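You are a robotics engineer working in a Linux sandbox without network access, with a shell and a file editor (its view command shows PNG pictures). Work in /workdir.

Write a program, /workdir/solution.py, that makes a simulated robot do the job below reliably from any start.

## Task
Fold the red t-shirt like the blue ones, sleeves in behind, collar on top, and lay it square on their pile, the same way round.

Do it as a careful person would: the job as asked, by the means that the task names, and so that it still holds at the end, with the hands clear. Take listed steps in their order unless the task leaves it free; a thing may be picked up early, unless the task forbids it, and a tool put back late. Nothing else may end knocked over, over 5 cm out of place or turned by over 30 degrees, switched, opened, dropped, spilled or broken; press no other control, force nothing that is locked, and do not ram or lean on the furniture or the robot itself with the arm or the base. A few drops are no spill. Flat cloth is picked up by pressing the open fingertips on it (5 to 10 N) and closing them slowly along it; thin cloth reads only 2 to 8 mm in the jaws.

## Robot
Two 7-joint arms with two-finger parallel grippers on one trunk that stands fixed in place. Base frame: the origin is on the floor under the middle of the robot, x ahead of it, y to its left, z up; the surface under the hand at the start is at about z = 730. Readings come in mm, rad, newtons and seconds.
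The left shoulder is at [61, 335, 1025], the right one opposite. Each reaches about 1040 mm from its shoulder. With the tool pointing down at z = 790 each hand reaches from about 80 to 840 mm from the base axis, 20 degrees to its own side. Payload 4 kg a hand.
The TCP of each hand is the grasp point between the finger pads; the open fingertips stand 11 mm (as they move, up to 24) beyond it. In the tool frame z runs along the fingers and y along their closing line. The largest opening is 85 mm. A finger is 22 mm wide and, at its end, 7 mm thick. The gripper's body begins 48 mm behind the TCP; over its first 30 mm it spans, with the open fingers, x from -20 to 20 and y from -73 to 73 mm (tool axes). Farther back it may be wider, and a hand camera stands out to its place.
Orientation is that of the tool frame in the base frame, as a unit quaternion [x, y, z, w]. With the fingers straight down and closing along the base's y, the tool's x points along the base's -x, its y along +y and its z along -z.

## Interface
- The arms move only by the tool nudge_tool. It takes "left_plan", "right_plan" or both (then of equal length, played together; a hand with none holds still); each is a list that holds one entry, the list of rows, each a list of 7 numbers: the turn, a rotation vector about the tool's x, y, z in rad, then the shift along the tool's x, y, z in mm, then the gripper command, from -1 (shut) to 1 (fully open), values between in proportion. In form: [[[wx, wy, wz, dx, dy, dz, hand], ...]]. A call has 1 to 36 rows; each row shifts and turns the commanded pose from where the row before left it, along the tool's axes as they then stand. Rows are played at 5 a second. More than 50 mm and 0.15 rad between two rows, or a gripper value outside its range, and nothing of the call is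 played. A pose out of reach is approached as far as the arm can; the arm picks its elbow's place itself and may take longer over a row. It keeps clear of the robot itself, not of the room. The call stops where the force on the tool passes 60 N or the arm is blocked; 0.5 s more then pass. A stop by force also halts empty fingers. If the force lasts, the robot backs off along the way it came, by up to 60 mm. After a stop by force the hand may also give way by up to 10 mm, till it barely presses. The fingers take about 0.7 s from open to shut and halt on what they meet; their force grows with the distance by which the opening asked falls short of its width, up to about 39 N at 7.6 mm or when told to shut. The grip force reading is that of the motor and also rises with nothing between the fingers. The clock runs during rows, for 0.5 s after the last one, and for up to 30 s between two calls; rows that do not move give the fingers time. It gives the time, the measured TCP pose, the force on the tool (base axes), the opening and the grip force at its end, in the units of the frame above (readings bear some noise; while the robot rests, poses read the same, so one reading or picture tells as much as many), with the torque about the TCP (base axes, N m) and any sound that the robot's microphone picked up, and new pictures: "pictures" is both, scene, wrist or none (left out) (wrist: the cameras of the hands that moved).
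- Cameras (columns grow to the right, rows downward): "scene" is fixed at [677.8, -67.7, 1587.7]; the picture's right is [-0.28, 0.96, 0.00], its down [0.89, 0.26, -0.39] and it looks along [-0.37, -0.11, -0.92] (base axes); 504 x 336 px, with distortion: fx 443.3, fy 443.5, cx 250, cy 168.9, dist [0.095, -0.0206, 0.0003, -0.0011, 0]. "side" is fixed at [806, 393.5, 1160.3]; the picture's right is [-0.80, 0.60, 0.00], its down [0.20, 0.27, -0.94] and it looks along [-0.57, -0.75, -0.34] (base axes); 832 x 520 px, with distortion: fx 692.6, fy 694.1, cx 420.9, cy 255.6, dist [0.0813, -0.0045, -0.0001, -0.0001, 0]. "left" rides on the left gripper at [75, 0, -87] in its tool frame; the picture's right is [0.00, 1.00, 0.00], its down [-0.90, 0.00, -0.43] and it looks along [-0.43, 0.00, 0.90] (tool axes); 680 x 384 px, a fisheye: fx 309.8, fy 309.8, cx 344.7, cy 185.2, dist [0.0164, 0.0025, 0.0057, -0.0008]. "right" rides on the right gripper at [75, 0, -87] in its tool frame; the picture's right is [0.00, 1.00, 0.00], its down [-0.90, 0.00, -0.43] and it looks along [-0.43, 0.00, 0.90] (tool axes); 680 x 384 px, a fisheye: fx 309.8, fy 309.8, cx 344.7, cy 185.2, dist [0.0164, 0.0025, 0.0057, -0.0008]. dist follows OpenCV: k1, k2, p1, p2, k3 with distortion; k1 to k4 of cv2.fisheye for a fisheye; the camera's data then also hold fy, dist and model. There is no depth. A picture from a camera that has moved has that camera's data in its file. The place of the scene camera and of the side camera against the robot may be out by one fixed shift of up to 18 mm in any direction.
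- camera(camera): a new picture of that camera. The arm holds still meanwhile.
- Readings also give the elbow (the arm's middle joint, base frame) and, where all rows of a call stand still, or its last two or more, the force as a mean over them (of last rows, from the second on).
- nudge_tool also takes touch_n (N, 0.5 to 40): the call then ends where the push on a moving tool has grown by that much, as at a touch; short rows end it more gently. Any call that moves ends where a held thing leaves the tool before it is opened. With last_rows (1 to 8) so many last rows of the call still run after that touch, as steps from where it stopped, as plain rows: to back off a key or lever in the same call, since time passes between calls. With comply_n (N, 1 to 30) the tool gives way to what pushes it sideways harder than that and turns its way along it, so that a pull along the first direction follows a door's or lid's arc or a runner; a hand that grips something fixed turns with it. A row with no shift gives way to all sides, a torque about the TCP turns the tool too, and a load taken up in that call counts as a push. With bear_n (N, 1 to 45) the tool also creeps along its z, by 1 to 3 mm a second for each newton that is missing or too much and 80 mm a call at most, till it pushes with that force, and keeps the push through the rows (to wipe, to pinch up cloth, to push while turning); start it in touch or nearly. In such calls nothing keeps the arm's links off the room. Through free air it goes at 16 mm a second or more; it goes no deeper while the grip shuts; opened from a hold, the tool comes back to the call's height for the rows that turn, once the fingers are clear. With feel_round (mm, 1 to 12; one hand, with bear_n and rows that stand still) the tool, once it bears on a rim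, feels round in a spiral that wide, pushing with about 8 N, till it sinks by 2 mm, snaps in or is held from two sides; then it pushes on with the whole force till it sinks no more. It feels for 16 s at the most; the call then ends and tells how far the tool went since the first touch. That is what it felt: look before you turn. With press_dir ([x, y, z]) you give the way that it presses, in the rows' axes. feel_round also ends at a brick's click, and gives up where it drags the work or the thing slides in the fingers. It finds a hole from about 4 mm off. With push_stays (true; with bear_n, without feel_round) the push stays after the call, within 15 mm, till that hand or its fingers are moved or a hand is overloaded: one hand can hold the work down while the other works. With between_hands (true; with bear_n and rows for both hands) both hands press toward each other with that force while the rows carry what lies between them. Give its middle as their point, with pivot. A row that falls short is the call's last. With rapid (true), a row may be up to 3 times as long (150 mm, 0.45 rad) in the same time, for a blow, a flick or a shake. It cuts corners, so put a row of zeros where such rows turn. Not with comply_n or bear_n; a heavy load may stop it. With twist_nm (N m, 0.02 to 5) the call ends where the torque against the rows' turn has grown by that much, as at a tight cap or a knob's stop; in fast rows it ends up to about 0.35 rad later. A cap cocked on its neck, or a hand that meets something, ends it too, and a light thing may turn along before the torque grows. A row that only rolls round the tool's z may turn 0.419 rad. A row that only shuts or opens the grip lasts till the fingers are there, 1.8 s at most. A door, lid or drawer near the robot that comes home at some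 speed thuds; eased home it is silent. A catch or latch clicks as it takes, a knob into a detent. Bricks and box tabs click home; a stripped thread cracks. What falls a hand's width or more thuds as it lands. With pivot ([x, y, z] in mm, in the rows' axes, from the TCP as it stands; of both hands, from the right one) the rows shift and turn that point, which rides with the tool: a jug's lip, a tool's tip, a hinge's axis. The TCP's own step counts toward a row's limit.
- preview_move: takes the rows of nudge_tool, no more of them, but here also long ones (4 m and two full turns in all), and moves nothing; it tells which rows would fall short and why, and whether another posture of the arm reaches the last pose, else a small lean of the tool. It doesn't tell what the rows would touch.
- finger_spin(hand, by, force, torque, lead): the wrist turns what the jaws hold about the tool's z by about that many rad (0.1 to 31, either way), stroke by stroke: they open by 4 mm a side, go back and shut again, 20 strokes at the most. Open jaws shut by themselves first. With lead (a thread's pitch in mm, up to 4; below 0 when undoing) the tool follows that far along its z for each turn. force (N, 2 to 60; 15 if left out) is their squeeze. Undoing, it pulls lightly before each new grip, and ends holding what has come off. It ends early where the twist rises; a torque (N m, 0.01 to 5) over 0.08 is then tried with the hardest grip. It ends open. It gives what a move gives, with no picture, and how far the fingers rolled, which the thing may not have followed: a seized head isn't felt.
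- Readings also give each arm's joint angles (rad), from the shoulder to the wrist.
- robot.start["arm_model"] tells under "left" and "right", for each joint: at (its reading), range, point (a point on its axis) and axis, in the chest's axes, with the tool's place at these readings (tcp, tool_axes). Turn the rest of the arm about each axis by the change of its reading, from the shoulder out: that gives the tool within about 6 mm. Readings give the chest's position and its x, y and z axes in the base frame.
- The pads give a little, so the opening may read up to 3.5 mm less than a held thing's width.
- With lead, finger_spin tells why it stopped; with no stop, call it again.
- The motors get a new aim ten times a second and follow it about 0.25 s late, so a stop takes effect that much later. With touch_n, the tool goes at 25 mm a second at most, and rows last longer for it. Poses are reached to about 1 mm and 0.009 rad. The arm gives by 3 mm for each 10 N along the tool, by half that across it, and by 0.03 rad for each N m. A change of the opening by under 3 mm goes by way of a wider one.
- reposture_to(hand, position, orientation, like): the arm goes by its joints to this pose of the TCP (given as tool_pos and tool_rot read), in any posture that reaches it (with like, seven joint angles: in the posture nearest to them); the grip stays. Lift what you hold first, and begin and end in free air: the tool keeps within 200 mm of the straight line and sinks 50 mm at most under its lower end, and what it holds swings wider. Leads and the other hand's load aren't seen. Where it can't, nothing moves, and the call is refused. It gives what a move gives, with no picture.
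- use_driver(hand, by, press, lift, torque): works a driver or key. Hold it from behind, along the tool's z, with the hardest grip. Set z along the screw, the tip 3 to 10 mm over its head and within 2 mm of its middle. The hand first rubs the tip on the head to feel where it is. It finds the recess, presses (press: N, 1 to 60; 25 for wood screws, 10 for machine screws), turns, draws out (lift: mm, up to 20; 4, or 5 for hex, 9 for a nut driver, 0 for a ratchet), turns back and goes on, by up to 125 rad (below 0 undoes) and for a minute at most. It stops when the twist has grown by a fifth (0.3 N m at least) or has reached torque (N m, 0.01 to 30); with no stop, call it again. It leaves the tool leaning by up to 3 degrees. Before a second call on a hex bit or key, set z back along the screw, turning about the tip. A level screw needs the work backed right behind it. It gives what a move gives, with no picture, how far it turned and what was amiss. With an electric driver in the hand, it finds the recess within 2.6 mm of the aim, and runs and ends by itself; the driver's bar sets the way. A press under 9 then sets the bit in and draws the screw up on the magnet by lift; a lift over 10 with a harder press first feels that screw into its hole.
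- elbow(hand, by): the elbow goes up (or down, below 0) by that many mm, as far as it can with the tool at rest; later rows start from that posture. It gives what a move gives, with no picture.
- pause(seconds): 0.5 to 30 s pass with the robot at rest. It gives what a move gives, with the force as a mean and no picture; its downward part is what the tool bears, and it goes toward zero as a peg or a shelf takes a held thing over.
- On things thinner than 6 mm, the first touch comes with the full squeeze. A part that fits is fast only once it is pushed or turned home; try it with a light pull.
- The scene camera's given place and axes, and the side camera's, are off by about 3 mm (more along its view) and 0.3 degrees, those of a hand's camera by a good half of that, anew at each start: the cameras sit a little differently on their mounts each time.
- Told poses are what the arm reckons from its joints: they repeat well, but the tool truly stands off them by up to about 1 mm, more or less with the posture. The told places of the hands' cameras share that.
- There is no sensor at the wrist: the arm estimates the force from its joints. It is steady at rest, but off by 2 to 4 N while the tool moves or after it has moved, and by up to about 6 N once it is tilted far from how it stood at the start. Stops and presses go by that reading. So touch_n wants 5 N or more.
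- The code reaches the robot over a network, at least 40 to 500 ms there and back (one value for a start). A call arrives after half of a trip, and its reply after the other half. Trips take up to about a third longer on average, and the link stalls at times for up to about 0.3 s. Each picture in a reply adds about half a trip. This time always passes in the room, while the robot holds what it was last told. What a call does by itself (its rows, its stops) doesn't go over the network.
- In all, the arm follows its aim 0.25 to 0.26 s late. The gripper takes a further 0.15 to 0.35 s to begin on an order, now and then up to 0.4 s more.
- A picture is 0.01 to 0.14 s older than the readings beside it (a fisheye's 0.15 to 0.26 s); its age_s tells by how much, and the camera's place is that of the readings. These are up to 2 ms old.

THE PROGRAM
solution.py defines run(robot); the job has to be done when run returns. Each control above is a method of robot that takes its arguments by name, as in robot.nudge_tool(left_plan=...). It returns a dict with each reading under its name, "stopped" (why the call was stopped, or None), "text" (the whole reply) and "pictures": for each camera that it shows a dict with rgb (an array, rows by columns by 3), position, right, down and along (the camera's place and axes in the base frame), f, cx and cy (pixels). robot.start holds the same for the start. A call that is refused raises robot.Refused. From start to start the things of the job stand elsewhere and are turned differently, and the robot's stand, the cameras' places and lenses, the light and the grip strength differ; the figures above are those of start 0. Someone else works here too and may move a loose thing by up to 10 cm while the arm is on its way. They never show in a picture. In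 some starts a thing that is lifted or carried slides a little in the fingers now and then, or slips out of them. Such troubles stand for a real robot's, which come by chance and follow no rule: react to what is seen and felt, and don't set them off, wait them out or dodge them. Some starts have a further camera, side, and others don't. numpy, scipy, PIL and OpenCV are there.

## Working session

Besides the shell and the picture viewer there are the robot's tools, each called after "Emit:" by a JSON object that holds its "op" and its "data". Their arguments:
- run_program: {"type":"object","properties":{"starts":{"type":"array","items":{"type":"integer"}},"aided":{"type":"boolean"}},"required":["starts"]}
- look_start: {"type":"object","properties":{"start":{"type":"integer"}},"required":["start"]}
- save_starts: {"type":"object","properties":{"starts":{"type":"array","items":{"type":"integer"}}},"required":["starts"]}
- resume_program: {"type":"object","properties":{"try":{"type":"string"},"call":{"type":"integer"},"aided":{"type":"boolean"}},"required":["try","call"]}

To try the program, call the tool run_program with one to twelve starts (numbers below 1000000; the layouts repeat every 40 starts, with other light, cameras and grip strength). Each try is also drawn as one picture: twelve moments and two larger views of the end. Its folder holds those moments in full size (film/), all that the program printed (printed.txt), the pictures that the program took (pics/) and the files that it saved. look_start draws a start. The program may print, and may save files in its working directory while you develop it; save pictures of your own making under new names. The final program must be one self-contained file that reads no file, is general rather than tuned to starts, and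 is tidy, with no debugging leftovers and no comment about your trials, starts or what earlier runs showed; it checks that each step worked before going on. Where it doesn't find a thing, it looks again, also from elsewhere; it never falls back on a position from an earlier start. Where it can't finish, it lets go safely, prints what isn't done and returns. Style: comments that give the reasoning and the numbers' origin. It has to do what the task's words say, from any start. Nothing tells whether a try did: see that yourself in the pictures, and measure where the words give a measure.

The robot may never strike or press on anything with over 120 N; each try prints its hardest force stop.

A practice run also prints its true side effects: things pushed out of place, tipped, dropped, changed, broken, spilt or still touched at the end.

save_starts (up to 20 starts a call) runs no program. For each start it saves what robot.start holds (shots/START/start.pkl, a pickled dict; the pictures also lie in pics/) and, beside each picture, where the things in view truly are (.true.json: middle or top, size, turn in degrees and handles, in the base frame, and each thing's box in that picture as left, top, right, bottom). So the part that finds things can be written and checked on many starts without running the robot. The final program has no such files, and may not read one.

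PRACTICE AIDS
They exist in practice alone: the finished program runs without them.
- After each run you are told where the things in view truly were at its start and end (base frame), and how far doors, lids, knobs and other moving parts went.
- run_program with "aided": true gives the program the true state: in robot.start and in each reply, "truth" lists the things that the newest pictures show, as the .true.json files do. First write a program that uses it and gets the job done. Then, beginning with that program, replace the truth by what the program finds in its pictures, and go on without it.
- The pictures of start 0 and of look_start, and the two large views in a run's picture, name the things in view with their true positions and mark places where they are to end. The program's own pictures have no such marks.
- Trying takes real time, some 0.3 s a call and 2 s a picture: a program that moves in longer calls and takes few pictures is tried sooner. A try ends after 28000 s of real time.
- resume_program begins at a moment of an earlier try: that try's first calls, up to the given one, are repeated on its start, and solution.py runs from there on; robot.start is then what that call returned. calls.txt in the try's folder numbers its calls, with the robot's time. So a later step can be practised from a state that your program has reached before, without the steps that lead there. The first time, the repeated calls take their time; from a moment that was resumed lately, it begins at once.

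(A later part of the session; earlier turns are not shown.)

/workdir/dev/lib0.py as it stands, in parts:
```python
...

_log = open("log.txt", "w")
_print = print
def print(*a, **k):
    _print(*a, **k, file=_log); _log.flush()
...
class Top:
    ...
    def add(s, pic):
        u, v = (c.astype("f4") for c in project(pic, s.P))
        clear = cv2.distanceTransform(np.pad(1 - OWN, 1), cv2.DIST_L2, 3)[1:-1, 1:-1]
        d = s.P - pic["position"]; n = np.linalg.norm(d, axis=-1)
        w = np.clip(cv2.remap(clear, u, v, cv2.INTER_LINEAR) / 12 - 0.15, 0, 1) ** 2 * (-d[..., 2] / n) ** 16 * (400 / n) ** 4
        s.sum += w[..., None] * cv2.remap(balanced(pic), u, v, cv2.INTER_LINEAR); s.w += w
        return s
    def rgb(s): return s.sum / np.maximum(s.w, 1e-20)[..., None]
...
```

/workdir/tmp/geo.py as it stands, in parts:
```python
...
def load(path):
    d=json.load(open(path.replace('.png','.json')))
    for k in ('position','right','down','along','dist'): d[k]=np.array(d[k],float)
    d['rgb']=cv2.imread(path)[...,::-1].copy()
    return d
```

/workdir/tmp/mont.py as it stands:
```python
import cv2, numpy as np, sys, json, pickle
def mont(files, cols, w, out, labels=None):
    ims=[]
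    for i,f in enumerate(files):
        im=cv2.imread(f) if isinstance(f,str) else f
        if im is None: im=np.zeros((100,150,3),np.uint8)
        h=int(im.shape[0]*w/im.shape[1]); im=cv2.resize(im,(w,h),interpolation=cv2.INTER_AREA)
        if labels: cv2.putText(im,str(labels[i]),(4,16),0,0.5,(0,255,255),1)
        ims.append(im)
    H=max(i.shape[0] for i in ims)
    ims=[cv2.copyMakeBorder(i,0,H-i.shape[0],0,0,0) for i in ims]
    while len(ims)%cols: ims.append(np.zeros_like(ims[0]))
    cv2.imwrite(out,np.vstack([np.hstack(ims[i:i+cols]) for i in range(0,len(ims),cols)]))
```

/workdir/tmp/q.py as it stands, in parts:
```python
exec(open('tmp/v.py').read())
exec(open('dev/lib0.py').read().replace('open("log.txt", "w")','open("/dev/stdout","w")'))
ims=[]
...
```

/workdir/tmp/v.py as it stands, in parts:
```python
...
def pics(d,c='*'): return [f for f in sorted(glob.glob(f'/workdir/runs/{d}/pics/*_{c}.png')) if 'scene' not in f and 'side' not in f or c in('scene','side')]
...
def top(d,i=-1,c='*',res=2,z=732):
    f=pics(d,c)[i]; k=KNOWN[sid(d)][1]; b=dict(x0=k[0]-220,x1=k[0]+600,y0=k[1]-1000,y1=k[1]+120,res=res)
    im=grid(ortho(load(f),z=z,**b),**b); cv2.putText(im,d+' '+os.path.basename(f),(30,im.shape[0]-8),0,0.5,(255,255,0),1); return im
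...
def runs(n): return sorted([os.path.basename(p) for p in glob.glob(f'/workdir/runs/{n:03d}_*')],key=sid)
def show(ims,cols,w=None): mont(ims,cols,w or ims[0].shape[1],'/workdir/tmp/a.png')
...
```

```bash
cd /workdir; cat dev/fit.py; cat dev/lib1.py
```

```text
from scipy.spatial import cKDTree
# half outline in the shirt's frame: real = toward the collar, imag = to the side
HALF = [("hem", -655 + 0j), ("side", -655 + 240j), ("under", -258 + 240j), ("cuff", -270 + 289j), ("top", -145 + 363j),
        ("shoulder", -52 + 207j), ("neck", 0 + 78j), (None, -20 + 0j)]
LOGO = -235 + 0j

def outline_model():
    pts, nrm, lab = [], [], []
    for s in (1, -1):
        for (name, a), (_, b) in zip(HALF, HALF[1:]):
            n = max(1, round(abs(b - a) / 8))
            for k in range(n):
                p, d = a + (b - a) * (k + 0.5) / n, 1j * (b - a) / abs(b - a)
                pts.append(p if s > 0 else p.conjugate()); nrm.append(d if s > 0 else d.conjugate()); lab.append((name, s))
    return np.array(pts), np.array(nrm), lab

def xy(z): return np.stack([np.real(z), np.imag(z)], -1)

def rim(top, mask):
    c = max(cv2.findContours(mask.astype(np.uint8), cv2.RETR_EXTERNAL, cv2.CHAIN_APPROX_NONE)[0], key=len)[:, 0]
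    z = top.X[c[:, 1], c[:, 0]] + 1j * top.Y[c[:, 1], c[:, 0]]
    z = sum(np.roll(z, k) for k in range(-2, 3)) / 5
    t = np.roll(z, -5) - np.roll(z, 5)
    if np.sum((z.conjugate() * np.roll(z, -1)).imag) < 0: t = -t
    return z, -1j * t / (abs(t) + 1e-9)

class Fit:
    def __init__(s, o, e, hit, lab):
        s.o, s.e, s.score = o, e, int(hit.sum())
        s.part = {k: float(np.mean([h for h, l in zip(hit, lab) if l == k])) for k in set(lab)}
        s.hit = hit
    def at(s, p, side=1): return s.o + s.e * (p if side > 0 else np.conjugate(p))

def fits(top, mask, keep=12):
    Z, N = rim(top, mask)
    T, M, lab = outline_model()
    z, n = Z[::4, None], N[::4, None]
    e = n / M; o = z - e * (T + 330)
    key = np.stack([np.angle(e) / np.radians(6), o.real / 24, o.imag / 24], -1).reshape(-1, 3).round().astype(int)
    bins, cnt = np.unique(key, axis=0, return_counts=True)
    tree = cKDTree(np.c_[xy(Z), 25 * xy(N)])
    out = []
    for a, x, y in bins[np.argsort(-cnt)[:60]]:
        e = np.exp(1j * np.radians(6 * a)); o = 24 * (x + 1j * y) + 330 * e
        for reach in (40, 30, 22, 16, 16, 13, 13):
            p, m = o + e * T, e * M
            d, i = tree.query(np.c_[xy(p), 25 * xy(m)])
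            k = d < reach
            if k.sum() < 8: break
            c = p[k].mean()
            J = np.c_[xy(m[k]), ((p[k] - c).conjugate() * m[k]).imag / 200]
            r = ((Z[i[k]] - p[k]) * m[k].conjugate()).real
            u = np.linalg.solve(J.T @ J + 0.3 * np.eye(3), J.T @ r)
            w = np.exp(1j * u[2] / 200); o, e = c + (o - c) * w + u[0] + 1j * u[1], e * w
        if all(abs(f.o - o) + 400 * abs(f.e - e) > 40 for f in out): out.append(Fit(o, e, k, lab))
    return sorted(out, key=lambda f: -f.score)[:keep]

TIP = 22.0
def cis(deg): return np.exp(1j * np.radians(deg))
def arg(z): return float(np.degrees(np.angle(z)))
def xyz(p, z): return np.array([p.real, p.imag, z])
def outward(h, p): d = p - complex(*SHOULDER[h][:2]); return d / abs(d)
def stance(p, z, roll, lean=0j):
    a = np.array([lean.real, lean.imag, roll])
    return xyz(p, z) - TIP * matrix(a)[:, 2], a
def extra_lean(h, p, z, lean=0j, way=None):
    way = outward(h, p) if way is None else way
    for k in range(0, 121, 2):
        if reachable(h, *stance(p, z, 0, lean + k * way), 715): return k
    return None
def tip_of(A, h):
    t = A.pos(h) + TIP * A.rot(h)[:, 2]
    return complex(*t[:2]), t[2]

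class Hold:
    def __init__(s, A):
        s.A = A
        (l, zl), (r, zr) = (tip_of(A, h) for h in HANDS)
        phi = wrap(arg(l - r), 90)
        s.now = np.array([(l + r) / 2, (zl + zr) / 2, phi, abs(l - r)])
        s.roll = {h: A.att(h)[2] - phi for h in HANDS}
        s.lean = {h: complex(*A.att(h)[:2]) / cis(arg(l - r)) for h in HANDS}
        s.k = {h: 0 for h in HANDS}
    @property
    def span(s): return s.now[3].real
    def move(s, *points, **kw):
        """points: (mid, z, phi, span, step); None keeps"""
        rows = []
        for *pt, step in points:
            to = np.array([c if v is None else v for v, c in zip(pt, s.now)], complex)
            d = abs(to - s.now)
            n = max(1, int(np.ceil(max((np.hypot(d[0], d[1]) + np.radians(d[2]) * s.span / 2 + d[3] / 2) / step, d[2] / 5)))) if step else 1
            rows += [s.now + (to - s.now) * i / n for i in range(1, n + 1)]
            s.now = to
        tracks = {}
        for h, sg in zip(HANDS, (1, -1)):
            P = [(m + sg * w.real / 2 * cis(f.real), z.real, f.real) for m, z, f, w in rows]
            need = [extra_lean(h, p, z, s.lean[h] * cis(f)) for p, z, f in P]
            if None in need: print("  UNREACHABLE", h, [np.round(P[i]) for i, n in enumerate(need) if n is None][0])
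            need = np.array([s.k[h]] + [60 if n is None else n for n in need], float)
            i = np.arange(len(need))
            k = np.max(need - 4 * abs(i[:, None] - i), axis=1)[1:]
            s.k[h] = k[-1]
            tracks[h] = []
            for (p, z, f), ki in zip(P, k):
                q, a = stance(p, z, s.roll[h] + f, s.lean[h] * cis(f) + ki * outward(h, p))
                tracks[h].append((q, matrix(a), s.A.grip[h]))
        r = s.A.play(tracks, **kw)
        for h in HANDS:
            e = np.linalg.norm(s.A.pos(h) - tracks[h][-1][0])
            if e > 5: print("  short", h, round(e))
        return r

def pinch2(A, spots, opening=35, force=8, rows=6, pic=None, above=90):
    """spots: hand -> (point, z, roll, lean)"""
    legs = [{}, {}]
    for h, (p, z, roll, lean) in spots.items():
        q, a = stance(p, z, roll, lean)
        legs[0][h] = (q + [0, 0, above], a, jaw(opening)); legs[1][h] = (q + [0, 0, 12],)
    A.go(*legs, {"rows": 1}); A.info("above")
    seq = [{**{h: () for h in spots}, "rows": 3}]
    for i in range(1, rows + 3):
        seq.append({h: (A.pos(h) + 0.7 * (-1) ** i * A.rot(h)[:, 0], None, jaw(opening * max(0, 1 - i / rows))) for h in spots})
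    A.go(*seq, bear_n=force, pictures=pic); A.info("shut")

def cpoints(top): P = top.points(); return P[:, 0] + 1j * P[:, 1]
def box_of(P):
    (cx, cy), (a, b), ang = cv2.minAreaRect(xy(P).astype("f4"))
    return (complex(cx, cy), a, b, cis(ang)) if a > b else (complex(cx, cy), b, a, cis(ang + 90))

def preview(A, *legs):
    args = {}
    for h in legs[0]:
        p, R, rows = A.pos(h), A.rot(h), []
        for l in legs:
            q, Q = l[h][0], matrix(l[h][1])
            rows.append([float(v) for v in (*Rot.from_matrix(R.T @ Q).as_rotvec(), *(R.T @ (q - p)), A.grip[h])]); p, R = q, Q
        args[h + "_plan"] = [rows]
    return A.robot.preview_move(**args)

def swivel(A, h):
    w = unit(A.pos(h) - 310 * A.rot(h)[:, 2] - SHOULDER[h]); e = np.array(A.last[h + "_elbow"]) - SHOULDER[h]
    up = unit(np.array([0, 0, 1.0]) - w * w[2])
    return round(float(np.degrees(np.arctan2(e @ np.cross(up, w), e @ up))))

def reposture(A, h, p, a, out=0.0):
    """elbow up, swung outward by `out` degrees"""
    R = matrix(a); w = p - 310 * R[:, 2] - SHOULDER[h]; n = np.linalg.norm(w); u = w / n
    up = unit(np.array([0, 0, 1.0]) - u * u[2]); sg = 1 if h == "left" else -1
    k = (n * n + 421 ** 2 - 314 ** 2) / (2 * n); t = np.radians(out * sg)
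    e = k * u + np.sqrt(421 ** 2 - k * k) * (np.cos(t) * up + np.sin(t) * np.cross(up, u))
    like = [-sg * np.arctan2(e[1], e[0]), np.arccos(e[2] / 421), 0.0, np.arccos(unit(e) @ unit(w - e)), 0.0, np.arccos(unit(w - e) @ R[:, 2]), 0.0]
    return A.call("reposture_to", hand=h, position=[float(v) for v in p], orientation=Rot.from_matrix(R).as_quat().tolist(), like=[float(v) for v in like])
```

```bash
cd /workdir; cat dev/e3.py; echo ------; cat dev/e5.py; echo ------; cat dev/e8.py; echo -----; cat tmp/v.py; echo ----; cat tmp/mock.py; cat dev/known.py | head -20; ls runs
```

```text
def run(robot):
    A = Arms(robot); A.info("start")
    i = ident(robot); key = KNOWN[i][1]; xe, yc = key[0] - 135, key[1] - 310
    red = A.red(); c = np.array(red["centre"]); oc = np.array(red["own_corners"])
    box = (xe - 50, xe + 690, yc - 680, yc + 330)
    A.go({"left": pose("left", [480, max(yc + 250, 100), 1200], least=12), "right": pose("right", [480, min(yc - 250, -200), 1200], least=12)}, {"rows": 2}, turn=8, pictures="wrist"); A.info("survey")
    look(A, "right", c, 1050)
    out = unit((oc[0] - c)[:2])
    pinch(A, {"right": (oc[0][:2] - 6 * out, hd(out))}, opening=50)
    xm = xe + 300
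    A.go({"right": ([*oc[0][:2], 950],)}, {"right": pose("right", [xm, yc + 100, 1560], least=80), "left": pose("left", [xm - 60, yc + 420, 1100])}, {"rows": 3}); A.info("hang")
    A.go({"right": pose("right", [xm, yc + 60, 1450], least=70)}, {"right": pose("right", [xm, yc - 270, 1170], least=50)}, step=35); A.info("laid")
    P = red_points(look(A, "left", [xm, yc + 130], 1000), box); A.info("look")
    q, out = tip(P, np.array([0, 1.0])); print("tip", q, out)
    pinch(A, {"left": (q, hd(out))})
    xf = xe + 480
    ym = yc - 60
    A.go({"left": ([*q, 850],)}, {"left": pose("left", [xf, ym + 350, 1330], least=60), "right": pose("right", [xf, ym - 350, 1330], least=60)}, {"rows": 3}, pictures="both"); A.info("diag")
    A.go({"left": pose("left", [xf - 20, ym + 350, 1230], least=50), "right": pose("right", [xf - 20, ym - 350, 1230], least=50)},
         {"left": pose("left", [xe + 130, ym + 350, 950]), "right": pose("right", [xe + 130, ym - 350, 950])}, step=35, pictures="both"); A.info("laid2")
    A.go({"right": ([xe + 130, ym - 250, 850],)}, {"right": (None, None, 0.5)}, {"right": ([xe + 130, ym - 250, 1000],)}); A.info("let go")
    P = red_points(look(A, "right", [xe + 380, ym - 100], 1080), box); A.info("look")
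    q, out = tip(P, np.array([1.0, 0])); print("tip", q, out)
    pinch(A, {"right": (q, hd(out))})
    A.go({"right": ([*q, 850],)}, {"left": pose("left", [xf, ym + 320, 1400], least=60), "right": pose("right", [xf, ym - 320, 1400], least=60)}, {"rows": 3}, pictures="both"); A.info("sleeves")
    A.go({"left": pose("left", [xf + 100, ym + 320, 1250], least=50), "right": pose("right", [xf + 100, ym - 320, 1250], least=50)},
         {"left": pose("left", [xe + 130, ym + 320, 850]), "right": pose("right", [xe + 130, ym - 320, 850])}, step=35, pictures="both"); A.info("laid3")
    A.go({"left": (None, None, 0.5), "right": (None, None, 0.5)}, {"left": ([xe + 130, ym + 320, 1000],), "right": ([xe + 130, ym - 320, 1000],)}, {"left": pose("left", [300, max(yc + 450, 200), 1100])})
    look(A, "right", [xe + 380, ym], 1280); A.info("end")
------
def jfold(A, F, side, mid, phi, w=280):
    a, b = F.at(-47 + 140j, side), F.at(-635 + 140j, side)
    th = arg(F.e); print("A,B", a, b, th)
    pinch2(A, {"left": (a, TABLE + 3, th - 180, 0j), "right": (b, TABLE + 3, th, 0j)}, pic="wrist")
    H = Hold(A)
    t = cis(phi) * 1j * side            # final travel
    end = mid + t * w / 2
    H.move((None, TABLE + 60, None, H.span + 10, 30), (end + t * (-w - 25 + 235), TABLE + 530, phi, None, 45), *[(None,) * 4 + (0,)] * 4, pictures="both"); A.info("J hang"); print(A.last["left_ft_force"], A.last["right_ft_force"])
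    H.move((end + t * (-w - 25), TABLE + 295, None, None, 28), pictures="both"); A.info("J turn")
    H.move((end - t * 25, TABLE + 25, None, None, 28), (end, TABLE + 8, None, None, 14), pictures="both"); A.info("J laid")
    release(A, HANDS, 30)

def cross(A, top, pile, yaw, ztop=769, length=365):
    P = cpoints(top); c, L, W, e = box_of(P)
    e *= np.sign(e.imag); print("strip", c, L, W, arg(e))
    Q = (P - c) / e; a = Q.real.max() - length
    band = Q.imag[abs(Q.real - a) < 15]
    l, r = c + e * (a + 1j * (band.max() - 24)), c + e * (a + 1j * (band.min() + 24))
    th = arg(e) - 90
    pinch2(A, {"left": (l, TABLE + 6, th, 20 * cis(th)), "right": (r, TABLE + 6, th, 20 * cis(th))}, pic="wrist")
    if min(A.last[h + "_opening"] for h in HANDS) < 1: return
    H = Hold(A)
    d = cis(yaw); near = pile - d * 183
    H.move((None, TABLE + 60, None, H.span + 4, 30), (None, ztop + 400, None, None, 45), (near + d * 410, None, yaw + 90, None, 40), *[(None,) * 4 + (0,)] * 4, pictures="both"); A.info("F hang")
    H.move((near + d * 200, ztop + 190, None, None, 28), pictures="both")
    H.move((near + d * 25, ztop + 30, None, None, 28), (near, ztop + 12, None, None, 14), pictures="both"); A.info("F laid")
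    release(A, HANDS, 35)

def run(robot):
    A = Arms(robot); A.info("start")
    K = KNOWN[0]; key = K[1]; xe, yc = key[0] - 135, key[1] - 310
    box = (xe - 60, xe + 700, yc - 700, yc + 400)
    top = survey(A, box, (xe + 360, yc), "a")
    F = fits(top, top.red())[0]; print(F.score, F.part)
    side = max((1, -1), key=lambda s: F.part["side", s] + F.part["top", s])
    jfold(A, F, side, complex(xe + 340, key[1] + 22 - 341), 90)
    top = survey(A, box, (xe + 360, yc), "b")
    cross(A, top, complex(*K[2][:2]), K[2][2])
    survey(A, box, (K[2][0], K[2][1] + 150), "c")
------
def run(robot):
    A = Arms(robot)
    for h, y in (("left", 330), ("right", -330)):
        reposture(A, h, *aim(h, [400, y], 590)[:2])
    for x in (400, 760):
        A.go({"left": aim("left", [x, 330], 590), "right": aim("right", [x, -330], 590)}, {"rows": 2}, pictures="wrist"); A.info("s")
    import json
    json.dump(A.last["truth"], open("truth.json", "w"))
-----
import sys,glob,os; sys.path.insert(0,'/workdir/tmp')
from mont import *
from geo import *
exec(open('/workdir/dev/known.py').read())
def pics(d,c='*'): return [f for f in sorted(glob.glob(f'/workdir/runs/{d}/pics/*_{c}.png')) if 'scene' not in f and 'side' not in f or c in('scene','side')]
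def sid(d): return int(d.split('start')[1].split('_')[0])%40
def top(d,i=-1,c='*',res=2,z=732):
    f=pics(d,c)[i]; k=KNOWN[sid(d)][1]; b=dict(x0=k[0]-220,x1=k[0]+600,y0=k[1]-1000,y1=k[1]+120,res=res)
    im=grid(ortho(load(f),z=z,**b),**b); cv2.putText(im,d+' '+os.path.basename(f),(30,im.shape[0]-8),0,0.5,(255,255,0),1); return im
def raw(d,i=-1,c='*'):
    f=pics(d,c)[i]; im=cv2.imread(f); cv2.putText(im,d+' '+os.path.basename(f),(30,im.shape[0]-8),0,0.6,(255,255,0),1); return im
def runs(n): return sorted([os.path.basename(p) for p in glob.glob(f'/workdir/runs/{n:03d}_*')],key=sid)
def show(ims,cols,w=None): mont(ims,cols,w or ims[0].shape[1],'/workdir/tmp/a.png')
def tops(d,name,scale=1.0,g=True):
    f=sorted(glob.glob(f'/workdir/runs/{d}/top_{name}_*.png'))
    if not f: return np.zeros((380,550,3),np.uint8)
    f=f[0]; x1,y1=map(int,f[:-4].split('_')[-2:]); im=cv2.imread(f); res=2/scale
    im=cv2.resize(im,None,fx=scale,fy=scale,interpolation=cv2.INTER_CUBIC if scale>1 else cv2.INTER_AREA)
    if g: grid(im,x0=x1-im.shape[0]*res+res,x1=x1,y0=y1-im.shape[1]*res+res,y1=y1,res=res)
    cv2.putText(im,d+' '+name,(30,im.shape[0]-8),0,0.5,(255,255,0),1); return im
----
# kinematic stand-in for the robot: checks that a program runs through, replaying given pictures
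import numpy as np, pickle, sys, glob
from scipy.spatial.transform import Rotation as Rot
sys.path.insert(0,'/workdir/tmp'); from geo import load
class Mock:
    class Refused(Exception): pass
    def __init__(s,i,pics):
        s.start=pickle.load(open(f'/workdir/shots/{i}/start.pkl','rb')); s.r=dict(s.start); s.pics=pics
    def nudge_tool(s,**k):
        r=dict(s.r); n=0
        for h in('left','right'):
            if h+'_plan' in k:
                p=np.array(r[h+'_tool_pos']);R=Rot.from_quat(r[h+'_tool_rot']).as_matrix()
                rows=k[h+'_plan'][0]; assert 1<=len(rows)<=36; n=len(rows)
                for w in rows:
                    assert np.linalg.norm(w[:3])<=.15 and np.linalg.norm(w[3:6])<=50 and abs(w[6])<=1
                    p=p+R@w[3:6];R=R@Rot.from_rotvec(w[:3]).as_matrix()
                r[h+'_tool_pos']=p.tolist();r[h+'_tool_rot']=Rot.from_matrix(R).as_quat().tolist();r[h+'_opening']=max(4,(w[6]+1)*42.5)
                r[h+'_joint angles']=list(r[h+'_joint angles'][:6])+[0]
        r['time']=round(r['time']+n*.2+.6,1); r['text']=''; r['pictures']={h:s.pics(h) for h in('left','right')} if k.get('pictures') else {}
        s.r=r; return r
KNOWN = {0: [[557, -108], [381, 320], [515, -469, -1]], 1: [[510, -159], [381, 320], [552, -473, -5]], 2: [[582, 78], [431, 470], [544, -311, 0]], 3: [[546, -11], [381, 420], [539, -388, 3]], 4: [[553, 100], [381, 520], [542, -266, -2]], 5: [[509, 85], [381, 520], [551, -299, 2]], 6: [[424, -351], [331, 70], [441, -712, -9]], 7: [[456, 30], [331, 470], [525, -317, 7]], 8: [[501, 31], [431, 470], [602, -303, -3]], 9: [[543, -49], [381, 370], [472, -406, 1]], 10: [[468, -209], [331, 270], [481, -516, -5]], 11: [[536, 109], [381, 520], [491, -278, 6]], 12: [[491, 78], [381, 520], [479, -264, -3]], 13: [[494, -59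], [331, 370], [490, -420, -3]], 14: [[549, -368], [431, 70], [561, -710, -10]], 15: [[513, 42], [331, 470], [438, -304, 0]], 16: [[553, 98], [381, 520], [560, -270, -6]], 17: [[474, -204], [381, 220], [531, -594, 1]], 18: [[515, 65], [331, 470], [416, -351, 1]], 19: [[489, -435], [381, 20], [470, -790, -3]], 20: [[439, -281], [331, 170], [401, -607, 1]], 21: [[461, -60], [381, 420], [505, -373, 4]], 22: [[538, 33], [431, 470], [572, -339, 4]], 23: [[434, 46], [331, 470], [438, -327, 8]], 24: [[537, -109], [381, 370], [478, -402, -6]], 25: [[516, -4], [331, 420], [409, -378, -1]], 26: [[574, -70], [381, 370], [570, -412, -5]], 27: [[448, -35], [331, 370], [464, -405, -6]], 28: [[416, -115], [331, 320], [435, -485, 1]], 29: [[569, 76], [431, 470], [519, -345, 1]], 30: [[519, -100], [331, 320], [459, -461, -2]], 31: [[582, -132], [381, 320], [487, -468, -5]], 32: [[544, -26], [381, 420], [499, -366, -5]], 33: [[469, 57], [381, 470], [534, -308, -2]], 34: [[633, 123], [481, 520], [697, -267, -3]], 35: [[586, 65], [431, 470], [534, -327, 6]], 36: [[537, -13], [331, 420], [489, -376, 7]], 37: [[609, 43], [431, 470], [611, -309, -8]], 38: [[444, -58], [331, 320], [481, -438, 2]], 39: [[579, -135], [381, 270], [487, -530, 6]]}
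002_start1
004_start3
005_start21
005_start3
005_start32
005_start9
006_start0
006_start14
006_start21
006_start3
006_start32
006_start34
006_start7
006_start9
007_start7
008_start0
009_start0
010_start0
011_start0
011_start1
012_start0
012_start1
012_start10
012_start12
012_start14
012_start17
012_start19
012_start2
012_start34
012_start4
012_start6
012_start8
```

```bash
cd /workdir; ls runs/006_start0 runs/006_start0/pics; cat runs/006_start0/log.txt | cut -c1-220; ls dev; cat dev/e4.py 2>/dev/null; ls runs/012_start0 runs/012_start0/pics
```

```text
runs/006_start0:
calls.txt
film
film.png
log.txt
pics
printed.txt
solution.py

runs/006_start0/pics:
000_left.json
000_left.png
000_right.json
000_right.png
000_scene.json
000_scene.png
000_side.json
000_side.png
001_left.json
001_left.png
001_right.json
001_right.png
003_right.json
003_right.png
006_right.json
006_right.png
010_left.json
010_left.png
014_left.json
014_left.png
015_left.json
015_left.png
015_right.json
015_right.png
015_scene.json
015_scene.png
016_left.json
016_left.png
016_right.json
016_right.png
016_scene.json
016_scene.png
018_right.json
018_right.png
021_right.json
021_right.png
023_left.json
023_left.png
023_right.json
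023_right.png
023_scene.json
023_scene.png
024_left.json
024_left.png
024_right.json
024_right.png
024_scene.json
024_scene.png
026_right.json
026_right.png
start t=0.0 real=0 l:[450, 96, 1054] Fz0.0 o85.3 g0.0 q7=2.5 r:[450, -386, 1048] Fz0.0 o85.3 g0.0 q7=-2.6
     [[518, -235, 732], [540, -155, 732], [626, -119, 731], [439, -193, 731], [562, 13, 732]] 0.14 842.0
survey t=6.0 real=8 l:[480, 260, 1200] Fz0.6 o85.3 g0.1 q7=0.0 r:[480, -240, 1200] Fz0.2 o85.3 g0.1 q7=0.1
     [[518, -235, 732], [540, -155, 732], [626, -119, 731], [439, -193, 731], [562, 13, 732]] 0.14 842.0
above t=13.2 real=22 l:[480, 260, 1200] Fz-0.6 o85.3 g0.1 q7=0.0 r:[520, -229, 760] Fz-0.2 o50.0 g0.1 q7=-1.4
     [[518, -235, 732], [540, -155, 732], [626, -119, 731], [439, -193, 731], [562, 13, 732]] 0.14 842.0
shut t=17.9 real=98 l:[479, 260, 1200] Fz-1.0 o85.3 g0.0 q7=0.0 r:[520, -228, 756] Fz9.0 o3.6 g36.6 q7=-1.4
     [[520, -229, 731], [540, -155, 732], [626, -119, 731], [441, -197, 731], [562, 13, 732]] 0.14 842.0
hang t=25.1 real=238 l:[486, 430, 1099] Fz-0.8 o85.3 g0.0 q7=0.1 r:[545, 110, 1555] Fz-1.8 o3.6 g36.7 q7=0.2
     [[564, 128, 1554], [553, 170, 1097], [593, 80, 774], [499, 137, 1025], [529, 150, 872]] 0.08 1570.0
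laid t=29.1 real=329 l:[486, 430, 1100] Fz-0.6 o85.3 g0.1 q7=0.1 r:[543, -262, 1172] Fz-1.4 o3.6 g36.3 q7=-0.3
     [[565, -258, 1158], [577, -123, 758], [553, 78, 731], [604, -33, 759], [519, 85, 755]] 0.17 1176.0
look t=31.5 real=395 l:[499, 158, 1000] Fz0.1 o85.3 g0.0 q7=0.0 r:[543, -261, 1172] Fz-2.0 o3.6 g36.7 q7=-0.3
     [[565, -257, 1157], [577, -123, 758], [553, 78, 731], [604, -33, 760], [518, 85, 755]] 0.17 1176.0
tip [528.75248457 105.31455868] [-0.37513803  0.92696896]
above t=37.4 real=483 l:[529, 105, 760] Fz-0.2 o44.4 g0.1 q7=-2.0 r:[543, -261, 1172] Fz-1.5 o3.6 g36.1 q7=-0.3
     [[565, -257, 1157], [577, -123, 758], [553, 78, 731], [604, -33, 760], [519, 84, 741]] 0.17 1176.0
shut t=42.0 real=540 l:[530, 104, 756] Fz6.8 o4.1 g38.4 q7=-2.0 r:[543, -261, 1172] Fz-1.5 o3.6 g36.3 q7=-0.3
     [[565, -257, 1157], [577, -122, 758], [551, 75, 731], [605, -33, 759], [534, 87, 736]] 0.16 1176.0
diag t=47.6 real=608 l:[728, 297, 1326] Fz-0.5 o4.1 g39.2 q7=0.1 r:[727, -397, 1329] Fz-1.8 o3.6 g36.6 q7=0.4
     [[751, -399, 1319], [665, -222, 914], [764, 269, 1040], [756, 17, 1060], [713, 295, 1283]] 0.16 1337.0
laid2 t=51.5 real=671 l:[377, 302, 951] Fz-0.3 o4.1 g38.7 q7=0.1 r:[376, -402, 950] Fz-0.5 o3.6 g36.9 q7=0.3
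     [[379, -402, 924], [531, -225, 732], [420, 299, 731], [414, 21, 741], [330, 299, 934]] 0.27 951.0
let go t=54.9 real=711 l:[375, 303, 950] Fz-0.8 o3.6 g38.8 q7=0.1 r:[375, -300, 999] Fz-0.4 o64.0 g0.1 q7=-0.2
     [[411, -278, 732], [508, -185, 732], [442, 313, 731], [427, 74, 742], [332, 312, 933]] 0.31 940.0
look t=57.0 real=734 l:[375, 304, 950] Fz-0.8 o3.6 g38.7 q7=0.1 r:[580, -166, 1079] Fz0.0 o84.8 g0.0 q7=0.3
     [[411, -278, 732], [508, -185, 732], [442, 313, 731], [427, 74, 742], [331, 312, 934]] 0.31 941.0
tip [ 488.42719391 -174.97294564] [ 0.86515589 -0.50150302]
above t=59.9 real=763 l:[375, 303, 950] Fz-1.0 o3.6 g38.3 q7=0.1 r:[488, -175, 761] Fz-0.3 o44.8 g0.1 q7=-0.1
     [[411, -278, 732], [509, -185, 732], [442, 313, 731], [427, 74, 742], [331, 312, 934]] 0.31 941.0
shut t=64.7 real=816 l:[375, 303, 950] Fz-1.1 o3.6 g38.9 q7=0.1 r:[490, -175, 756] Fz8.1 o2.4 g38.5 q7=-0.1
     [[422, -276, 732], [507, -186, 744], [443, 314, 731], [430, 68, 743], [331, 312, 933]] 0.3 941.0
sleeves t=69.5 real=874 l:[725, 268, 1401] Fz-0.3 o3.6 g39.3 q7=0.1 r:[726, -367, 1397] Fz-0.3 o2.4 g38.9 q7=0.3
     [[769, -300, 934], [748, -364, 1408], [776, 113, 1144], [719, 250, 950], [748, 270, 1337]] 0.16 1409.0
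laid3 t=75.0 real=924 l:[377, 270, 850] Fz-0.2 o3.6 g38.5 q7=0.1 r:[374, -374, 850] Fz0.4 o2.4 g38.8 q7=0.7
     [[738, -262, 732], [396, -375, 838], [513, 120, 742], [713, 277, 732], [373, 302, 787]] 0.68 845.0
end t=82.3 real=950 l:[301, 460, 1100] Fz-0.4 o64.4 g0.1 q7=-0.1 r:[582, -71, 1280] Fz-0.4 o83.6 g0.2 q7=0.2
     [[734, -263, 732], [354, -346, 772], [514, 123, 741], [714, 278, 732], [343, 305, 752]] 0.72 787.0
e1.py
e2.py
e3.py
e4.py
e5.py
e6.py
e7.py
e8.py
fit.py
known.py
lib0.py
lib1.py
def run(robot):
    A = Arms(robot); A.info("start")
    key = KNOWN[7][1]; xe, yc = key[0] - 135, key[1] - 310
    box = (xe - 60, xe + 700, yc - 700, yc + 400)
    P = survey(A, box, (xe + 330, yc - 60), "a").points()
    ql = P[np.argmax(P @ [1, 1])] + [-16, -28]; qr = P[np.argmax(P @ [1, -1])] + [-16, 28]
    print(ql, qr)
    pinch(A, {"left": (ql, 0), "right": (qr, 0)}, opening=35, pic=True)
    half = np.linalg.norm(ql - qr) / 2 - 12
    ym = yc - 55
    A.go(both(650, ym, 950, half, 0), both(480, ym, 1430, half, 0, 75), {"rows": 2}); A.info("hang")
    A.go(both(xe + 60, ym, 1440, half, 0, 75), both(xe + 60, ym, 1370, half, 0, 70), both(xe + 380, ym, 1080, half, 0, 40), both(xe + 640, ym, 790, half, 0, 10), both(xe + 655, ym, 762, half, 0, 10), step=35, pictures="wrist"); A.info("laid")
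    release(A, HANDS)
    survey(A, box, (xe + 330, ym), "b")
runs/012_start0:
calls.txt
film
film.png
log.txt
pics
printed.txt
solution.py
truth.json

runs/012_start0/pics:
000_left.json
000_left.png
000_right.json
000_right.png
000_scene.json
000_scene.png
000_side.json
000_side.png
005_left.json
005_left.png
005_right.json
005_right.png
006_left.json
006_left.png
006_right.json
006_right.png
```

```bash
cd /workdir; cat > tmp/a.py <<'E'
exec(open('tmp/v.py').read())
ims=[]
for d in runs(6):
    ims.append(top(d,-1,res=3))
show(ims,4)
E
python3 tmp/a.py; for d in runs/006*; do tail -2 $d/log.txt | cut -c1-200; done
```

```text
end t=82.3 real=950 l:[301, 460, 1100] Fz-0.4 o64.4 g0.1 q7=-0.1 r:[582, -71, 1280] Fz-0.4 o83.6 g0.2 q7=0.2
     [[734, -263, 732], [354, -346, 772], [514, 123, 741], [714, 278, 732], [343, 305, 752]] 0.72 787.0
end t=82.9 real=1025 l:[430, 8, 859] Fz0.4 o64.0 g0.1 q7=0.4 r:[624, -328, 1282] Fz0.9 o83.2 g0.0 q7=0.1
     [[777, -484, 732], [789, -24, 732], [466, 59, 769], [377, -247, 757], [454, -34, 747]] 0.55 794.0
end t=91.8 real=960 l:[301, 561, 1100] Fz0.1 o63.9 g0.0 q7=0.0 r:[585, 23, 1280] Fz-1.4 o83.7 g0.1 q7=-0.0
     [[754, -152, 734], [362, -271, 777], [523, 205, 743], [672, 383, 737], [315, 390, 738]] 0.7 788.0
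end t=93.0 real=969 l:[300, 560, 1100] Fz0.4 o64.1 g0.2 q7=0.0 r:[586, 22, 1278] Fz0.3 o85.3 g0.0 q7=-0.0
     [[739, -257, 732], [799, -224, 731], [713, -223, 731], [379, -260, 769], [558, -219, 733]] 0.25 822.0
end t=90.5 real=1015 l:[299, 560, 1100] Fz-1.1 o64.0 g0.0 q7=0.0 r:[585, 22, 1280] Fz0.4 o82.8 g0.0 q7=-0.2
     [[916, -187, 737], [696, 192, 731], [387, 61, 756], [605, -310, 806], [540, -186, 768]] 0.54 819.0
end t=100.4 real=1009 l:[300, 660, 1101] Fz0.2 o63.9 g0.1 q7=0.1 r:[685, 121, 1280] Fz1.7 o83.6 g0.0 q7=-0.1
     [[858, -44, 736], [495, -182, 735], [612, 303, 745], [767, 496, 733], [443, 491, 736]] 0.68 779.0
end t=86.3 real=963 l:[299, 610, 1101] Fz1.4 o64.0 g0.1 q7=0.1 r:[539, 69, 1279] Fz0.9 o82.7 g0.1 q7=-0.1
     [[689, -141, 732], [689, 316, 732], [313, 352, 759], [311, -232, 749], [363, 129, 738]] 0.68 774.0
end t=99.4 real=1050 l:[302, 511, 1099] Fz0.7 o63.6 g0.0 q7=0.0 r:[581, -24, 1281] Fz0.6 o83.2 g0.0 q7=-0.1
     [[818, -267, 781], [378, -311, 790], [718, -268, 743], [742, -428, 735], [758, -321, 732]] 0.22 810.0
```

View /workdir/tmp/a.png

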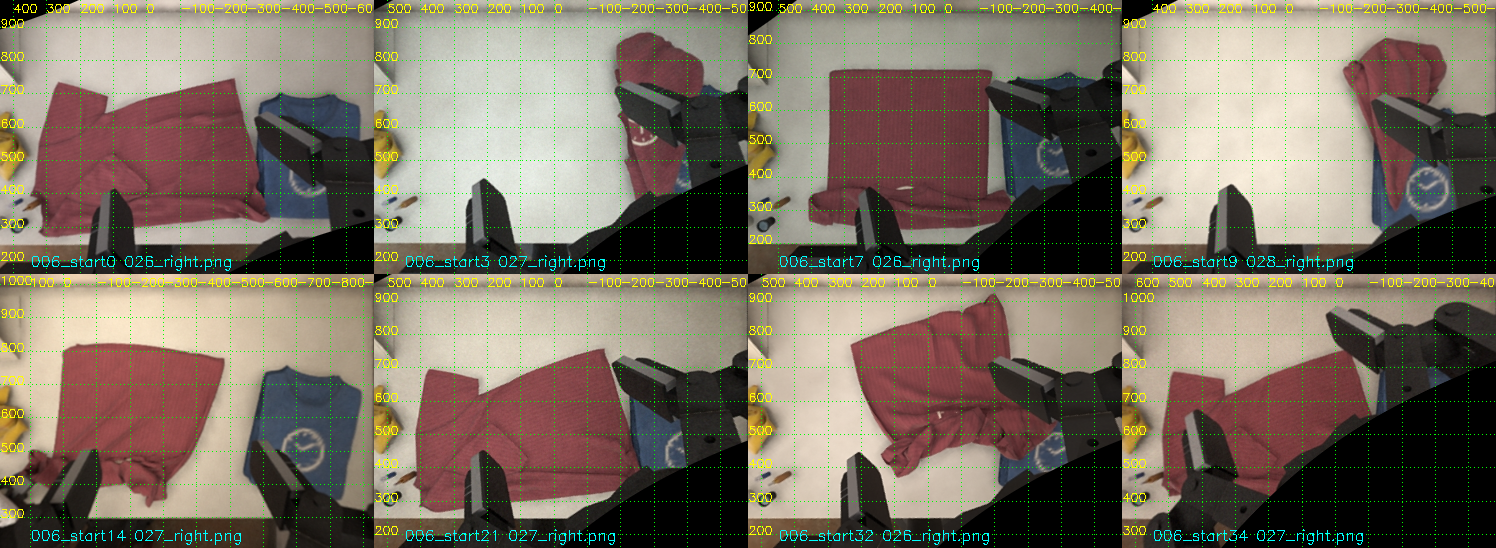

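```bash
cd /workdir; cat > tmp/room.py <<'E'
exec(open('tmp/v.py').read())
import json,builtins
src=open('dev/lib0.py').read().replace('_log = open("log.txt", "w")','import sys; _log=sys.stdout')
exec(src); exec(open('dev/fit.py').read()); exec(open('dev/lib1.py').read())
def loadp(f):
    p=load(f); return p
def wide(d,res=3):
    T=Top((100,1100,-1100,800),res)
    for f in pics(d)[-4:]: T.add(loadp(f))
    return T
E
cat tmp/geo.py | head -30; cat > tmp/a.py <<'E'
exec(open('tmp/room.py').read())
d=runs(12)[0]
p=load(pics(d)[-1]); print({k:(v if k!='rgb' else v.shape) for k,v in p.items()})
print(json.dumps(json.load(open(f'runs/{d}/truth.json')))[:3000])
E
python3 tmp/a.py
```

```text
import numpy as np, cv2
def project(pic, P):
    d=np.asarray(P,float)-pic['position']
    x,y,z=d@pic['right'],d@pic['down'],d@pic['along']
    k=pic['dist']
    if pic['model']=='fisheye':
        r=np.hypot(x,y)+1e-9; t=np.arctan2(r,z); t2=t*t
        s=t*(1+t2*(k[0]+t2*(k[1]+t2*(k[2]+t2*k[3]))))/r
        u,v=x*s,y*s; ok=t<1.12
    else:
        ok=z>1; z=np.where(ok,z,1); a,b=x/z,y/z; r2=a*a+b*b
        s=1+r2*(k[0]+r2*(k[1]+r2*k[4]))
        u=a*s+2*k[2]*a*b+k[3]*(r2+2*a*a); v=b*s+k[2]*(r2+2*b*b)+2*k[3]*a*b; ok&=r2<1.5
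    u=u*pic['f']+pic['cx']; v=v*pic['fy']+pic['cy']
    return np.where(ok,u,-10),np.where(ok,v,-10)
def ortho(pic,z=730,x0=100,x1=1100,y0=-900,y1=700,res=2):
    X,Y=np.meshgrid(np.arange(x1,x0,-res),np.arange(y1,y0,-res),indexing='ij')
    u,v=project(pic,np.stack([X,Y,np.full(X.shape,z)],-1))
    im=cv2.remap(pic['rgb'],u.astype('f4'),v.astype('f4'),cv2.INTER_LINEAR)[...,::-1].copy()
    return im
def grid(im,x0=100,x1=1100,y0=-900,y1=700,res=2):
    for x in range(int(np.floor(x0/100))*100+100,int(x1),100):
        r=int((x1-x)/res); im[r,::4]=(0,255,0); cv2.putText(im,str(x),(0,r),0,0.4,(0,255,255),1)
    for y in range(int(np.floor(y0/100))*100+100,int(y1),100):
        c=int((y1-y)/res); im[::4,c]=(0,255,0); cv2.putText(im,str(y),(c,12),0,0.4,(0,255,255),1)
    return im
import json
def load(path):
    d=json.load(open(path.replace('.png','.json')))
    for k in ('position','right','down','along','dist'): d[k]=np.array(d[k],float)
{'position': array([ 698.7, -329.6, 1314.9]), 'right': array([ 0.0105, -1.    ,  0.0016]), 'down': array([-0.9929, -0.0102,  0.1185]), 'along': array([-0.1185, -0.0028, -0.993 ]), 'f': 309.8, 'cx': 344.7, 'cy': 185.2, 'fy': 309.8, 'dist': array([ 0.0164,  0.0025,  0.0057, -0.0008]), 'model': 'fisheye', 'age_s': 0.211, 'rgb': (384, 680, 3)}
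[{"name": "red t-shirt", "centre": [557.0, -108.0, 769.0], "corners": [[434.0, -212.0, 740.0], [621.0, -236.0, 735.0], [670.0, -50.0, 776.0], [541.0, 34.0, 733.0]], "top_z": 842.0, "own_corners": [[518.0, -235.0, 732.0], [540.0, -155.0, 732.0], [626.0, -119.0, 731.0], [439.0, -193.0, 731.0]], "lies_open": 0.14, "neck": [562.0, 13.0, 732.0]}]
```

```bash
cd /workdir; cat > tmp/a.py <<'E'
exec(open('tmp/room.py').read())
ims=[]
for d in [runs(12)[i] for i in (0,4,7,8,10,11)]:
    T=wide(d,3); rgb=T.rgb(); l=np.log(rgb+1e-3); a,b=l[...,0]-l[...,1],l[...,2]-l[...,1]
    ims.append(np.clip(rgb[...,::-1]*220,0,255).astype('u1'))
    g=rgb[...,1]; bg=cv2.morphologyEx(g,cv2.MORPH_CLOSE,np.ones((15,15)))
    m=np.zeros(rgb.shape,'u1'); m[...,2]=255*(np.hypot(a,b)>0.15); m[...,1]=255*(g<0.45); m[...,0]=255*(g<0.75*bg)
    ims.append(m)
show(ims,2)
E
python3 tmp/a.py
```

```text
(no output)
```

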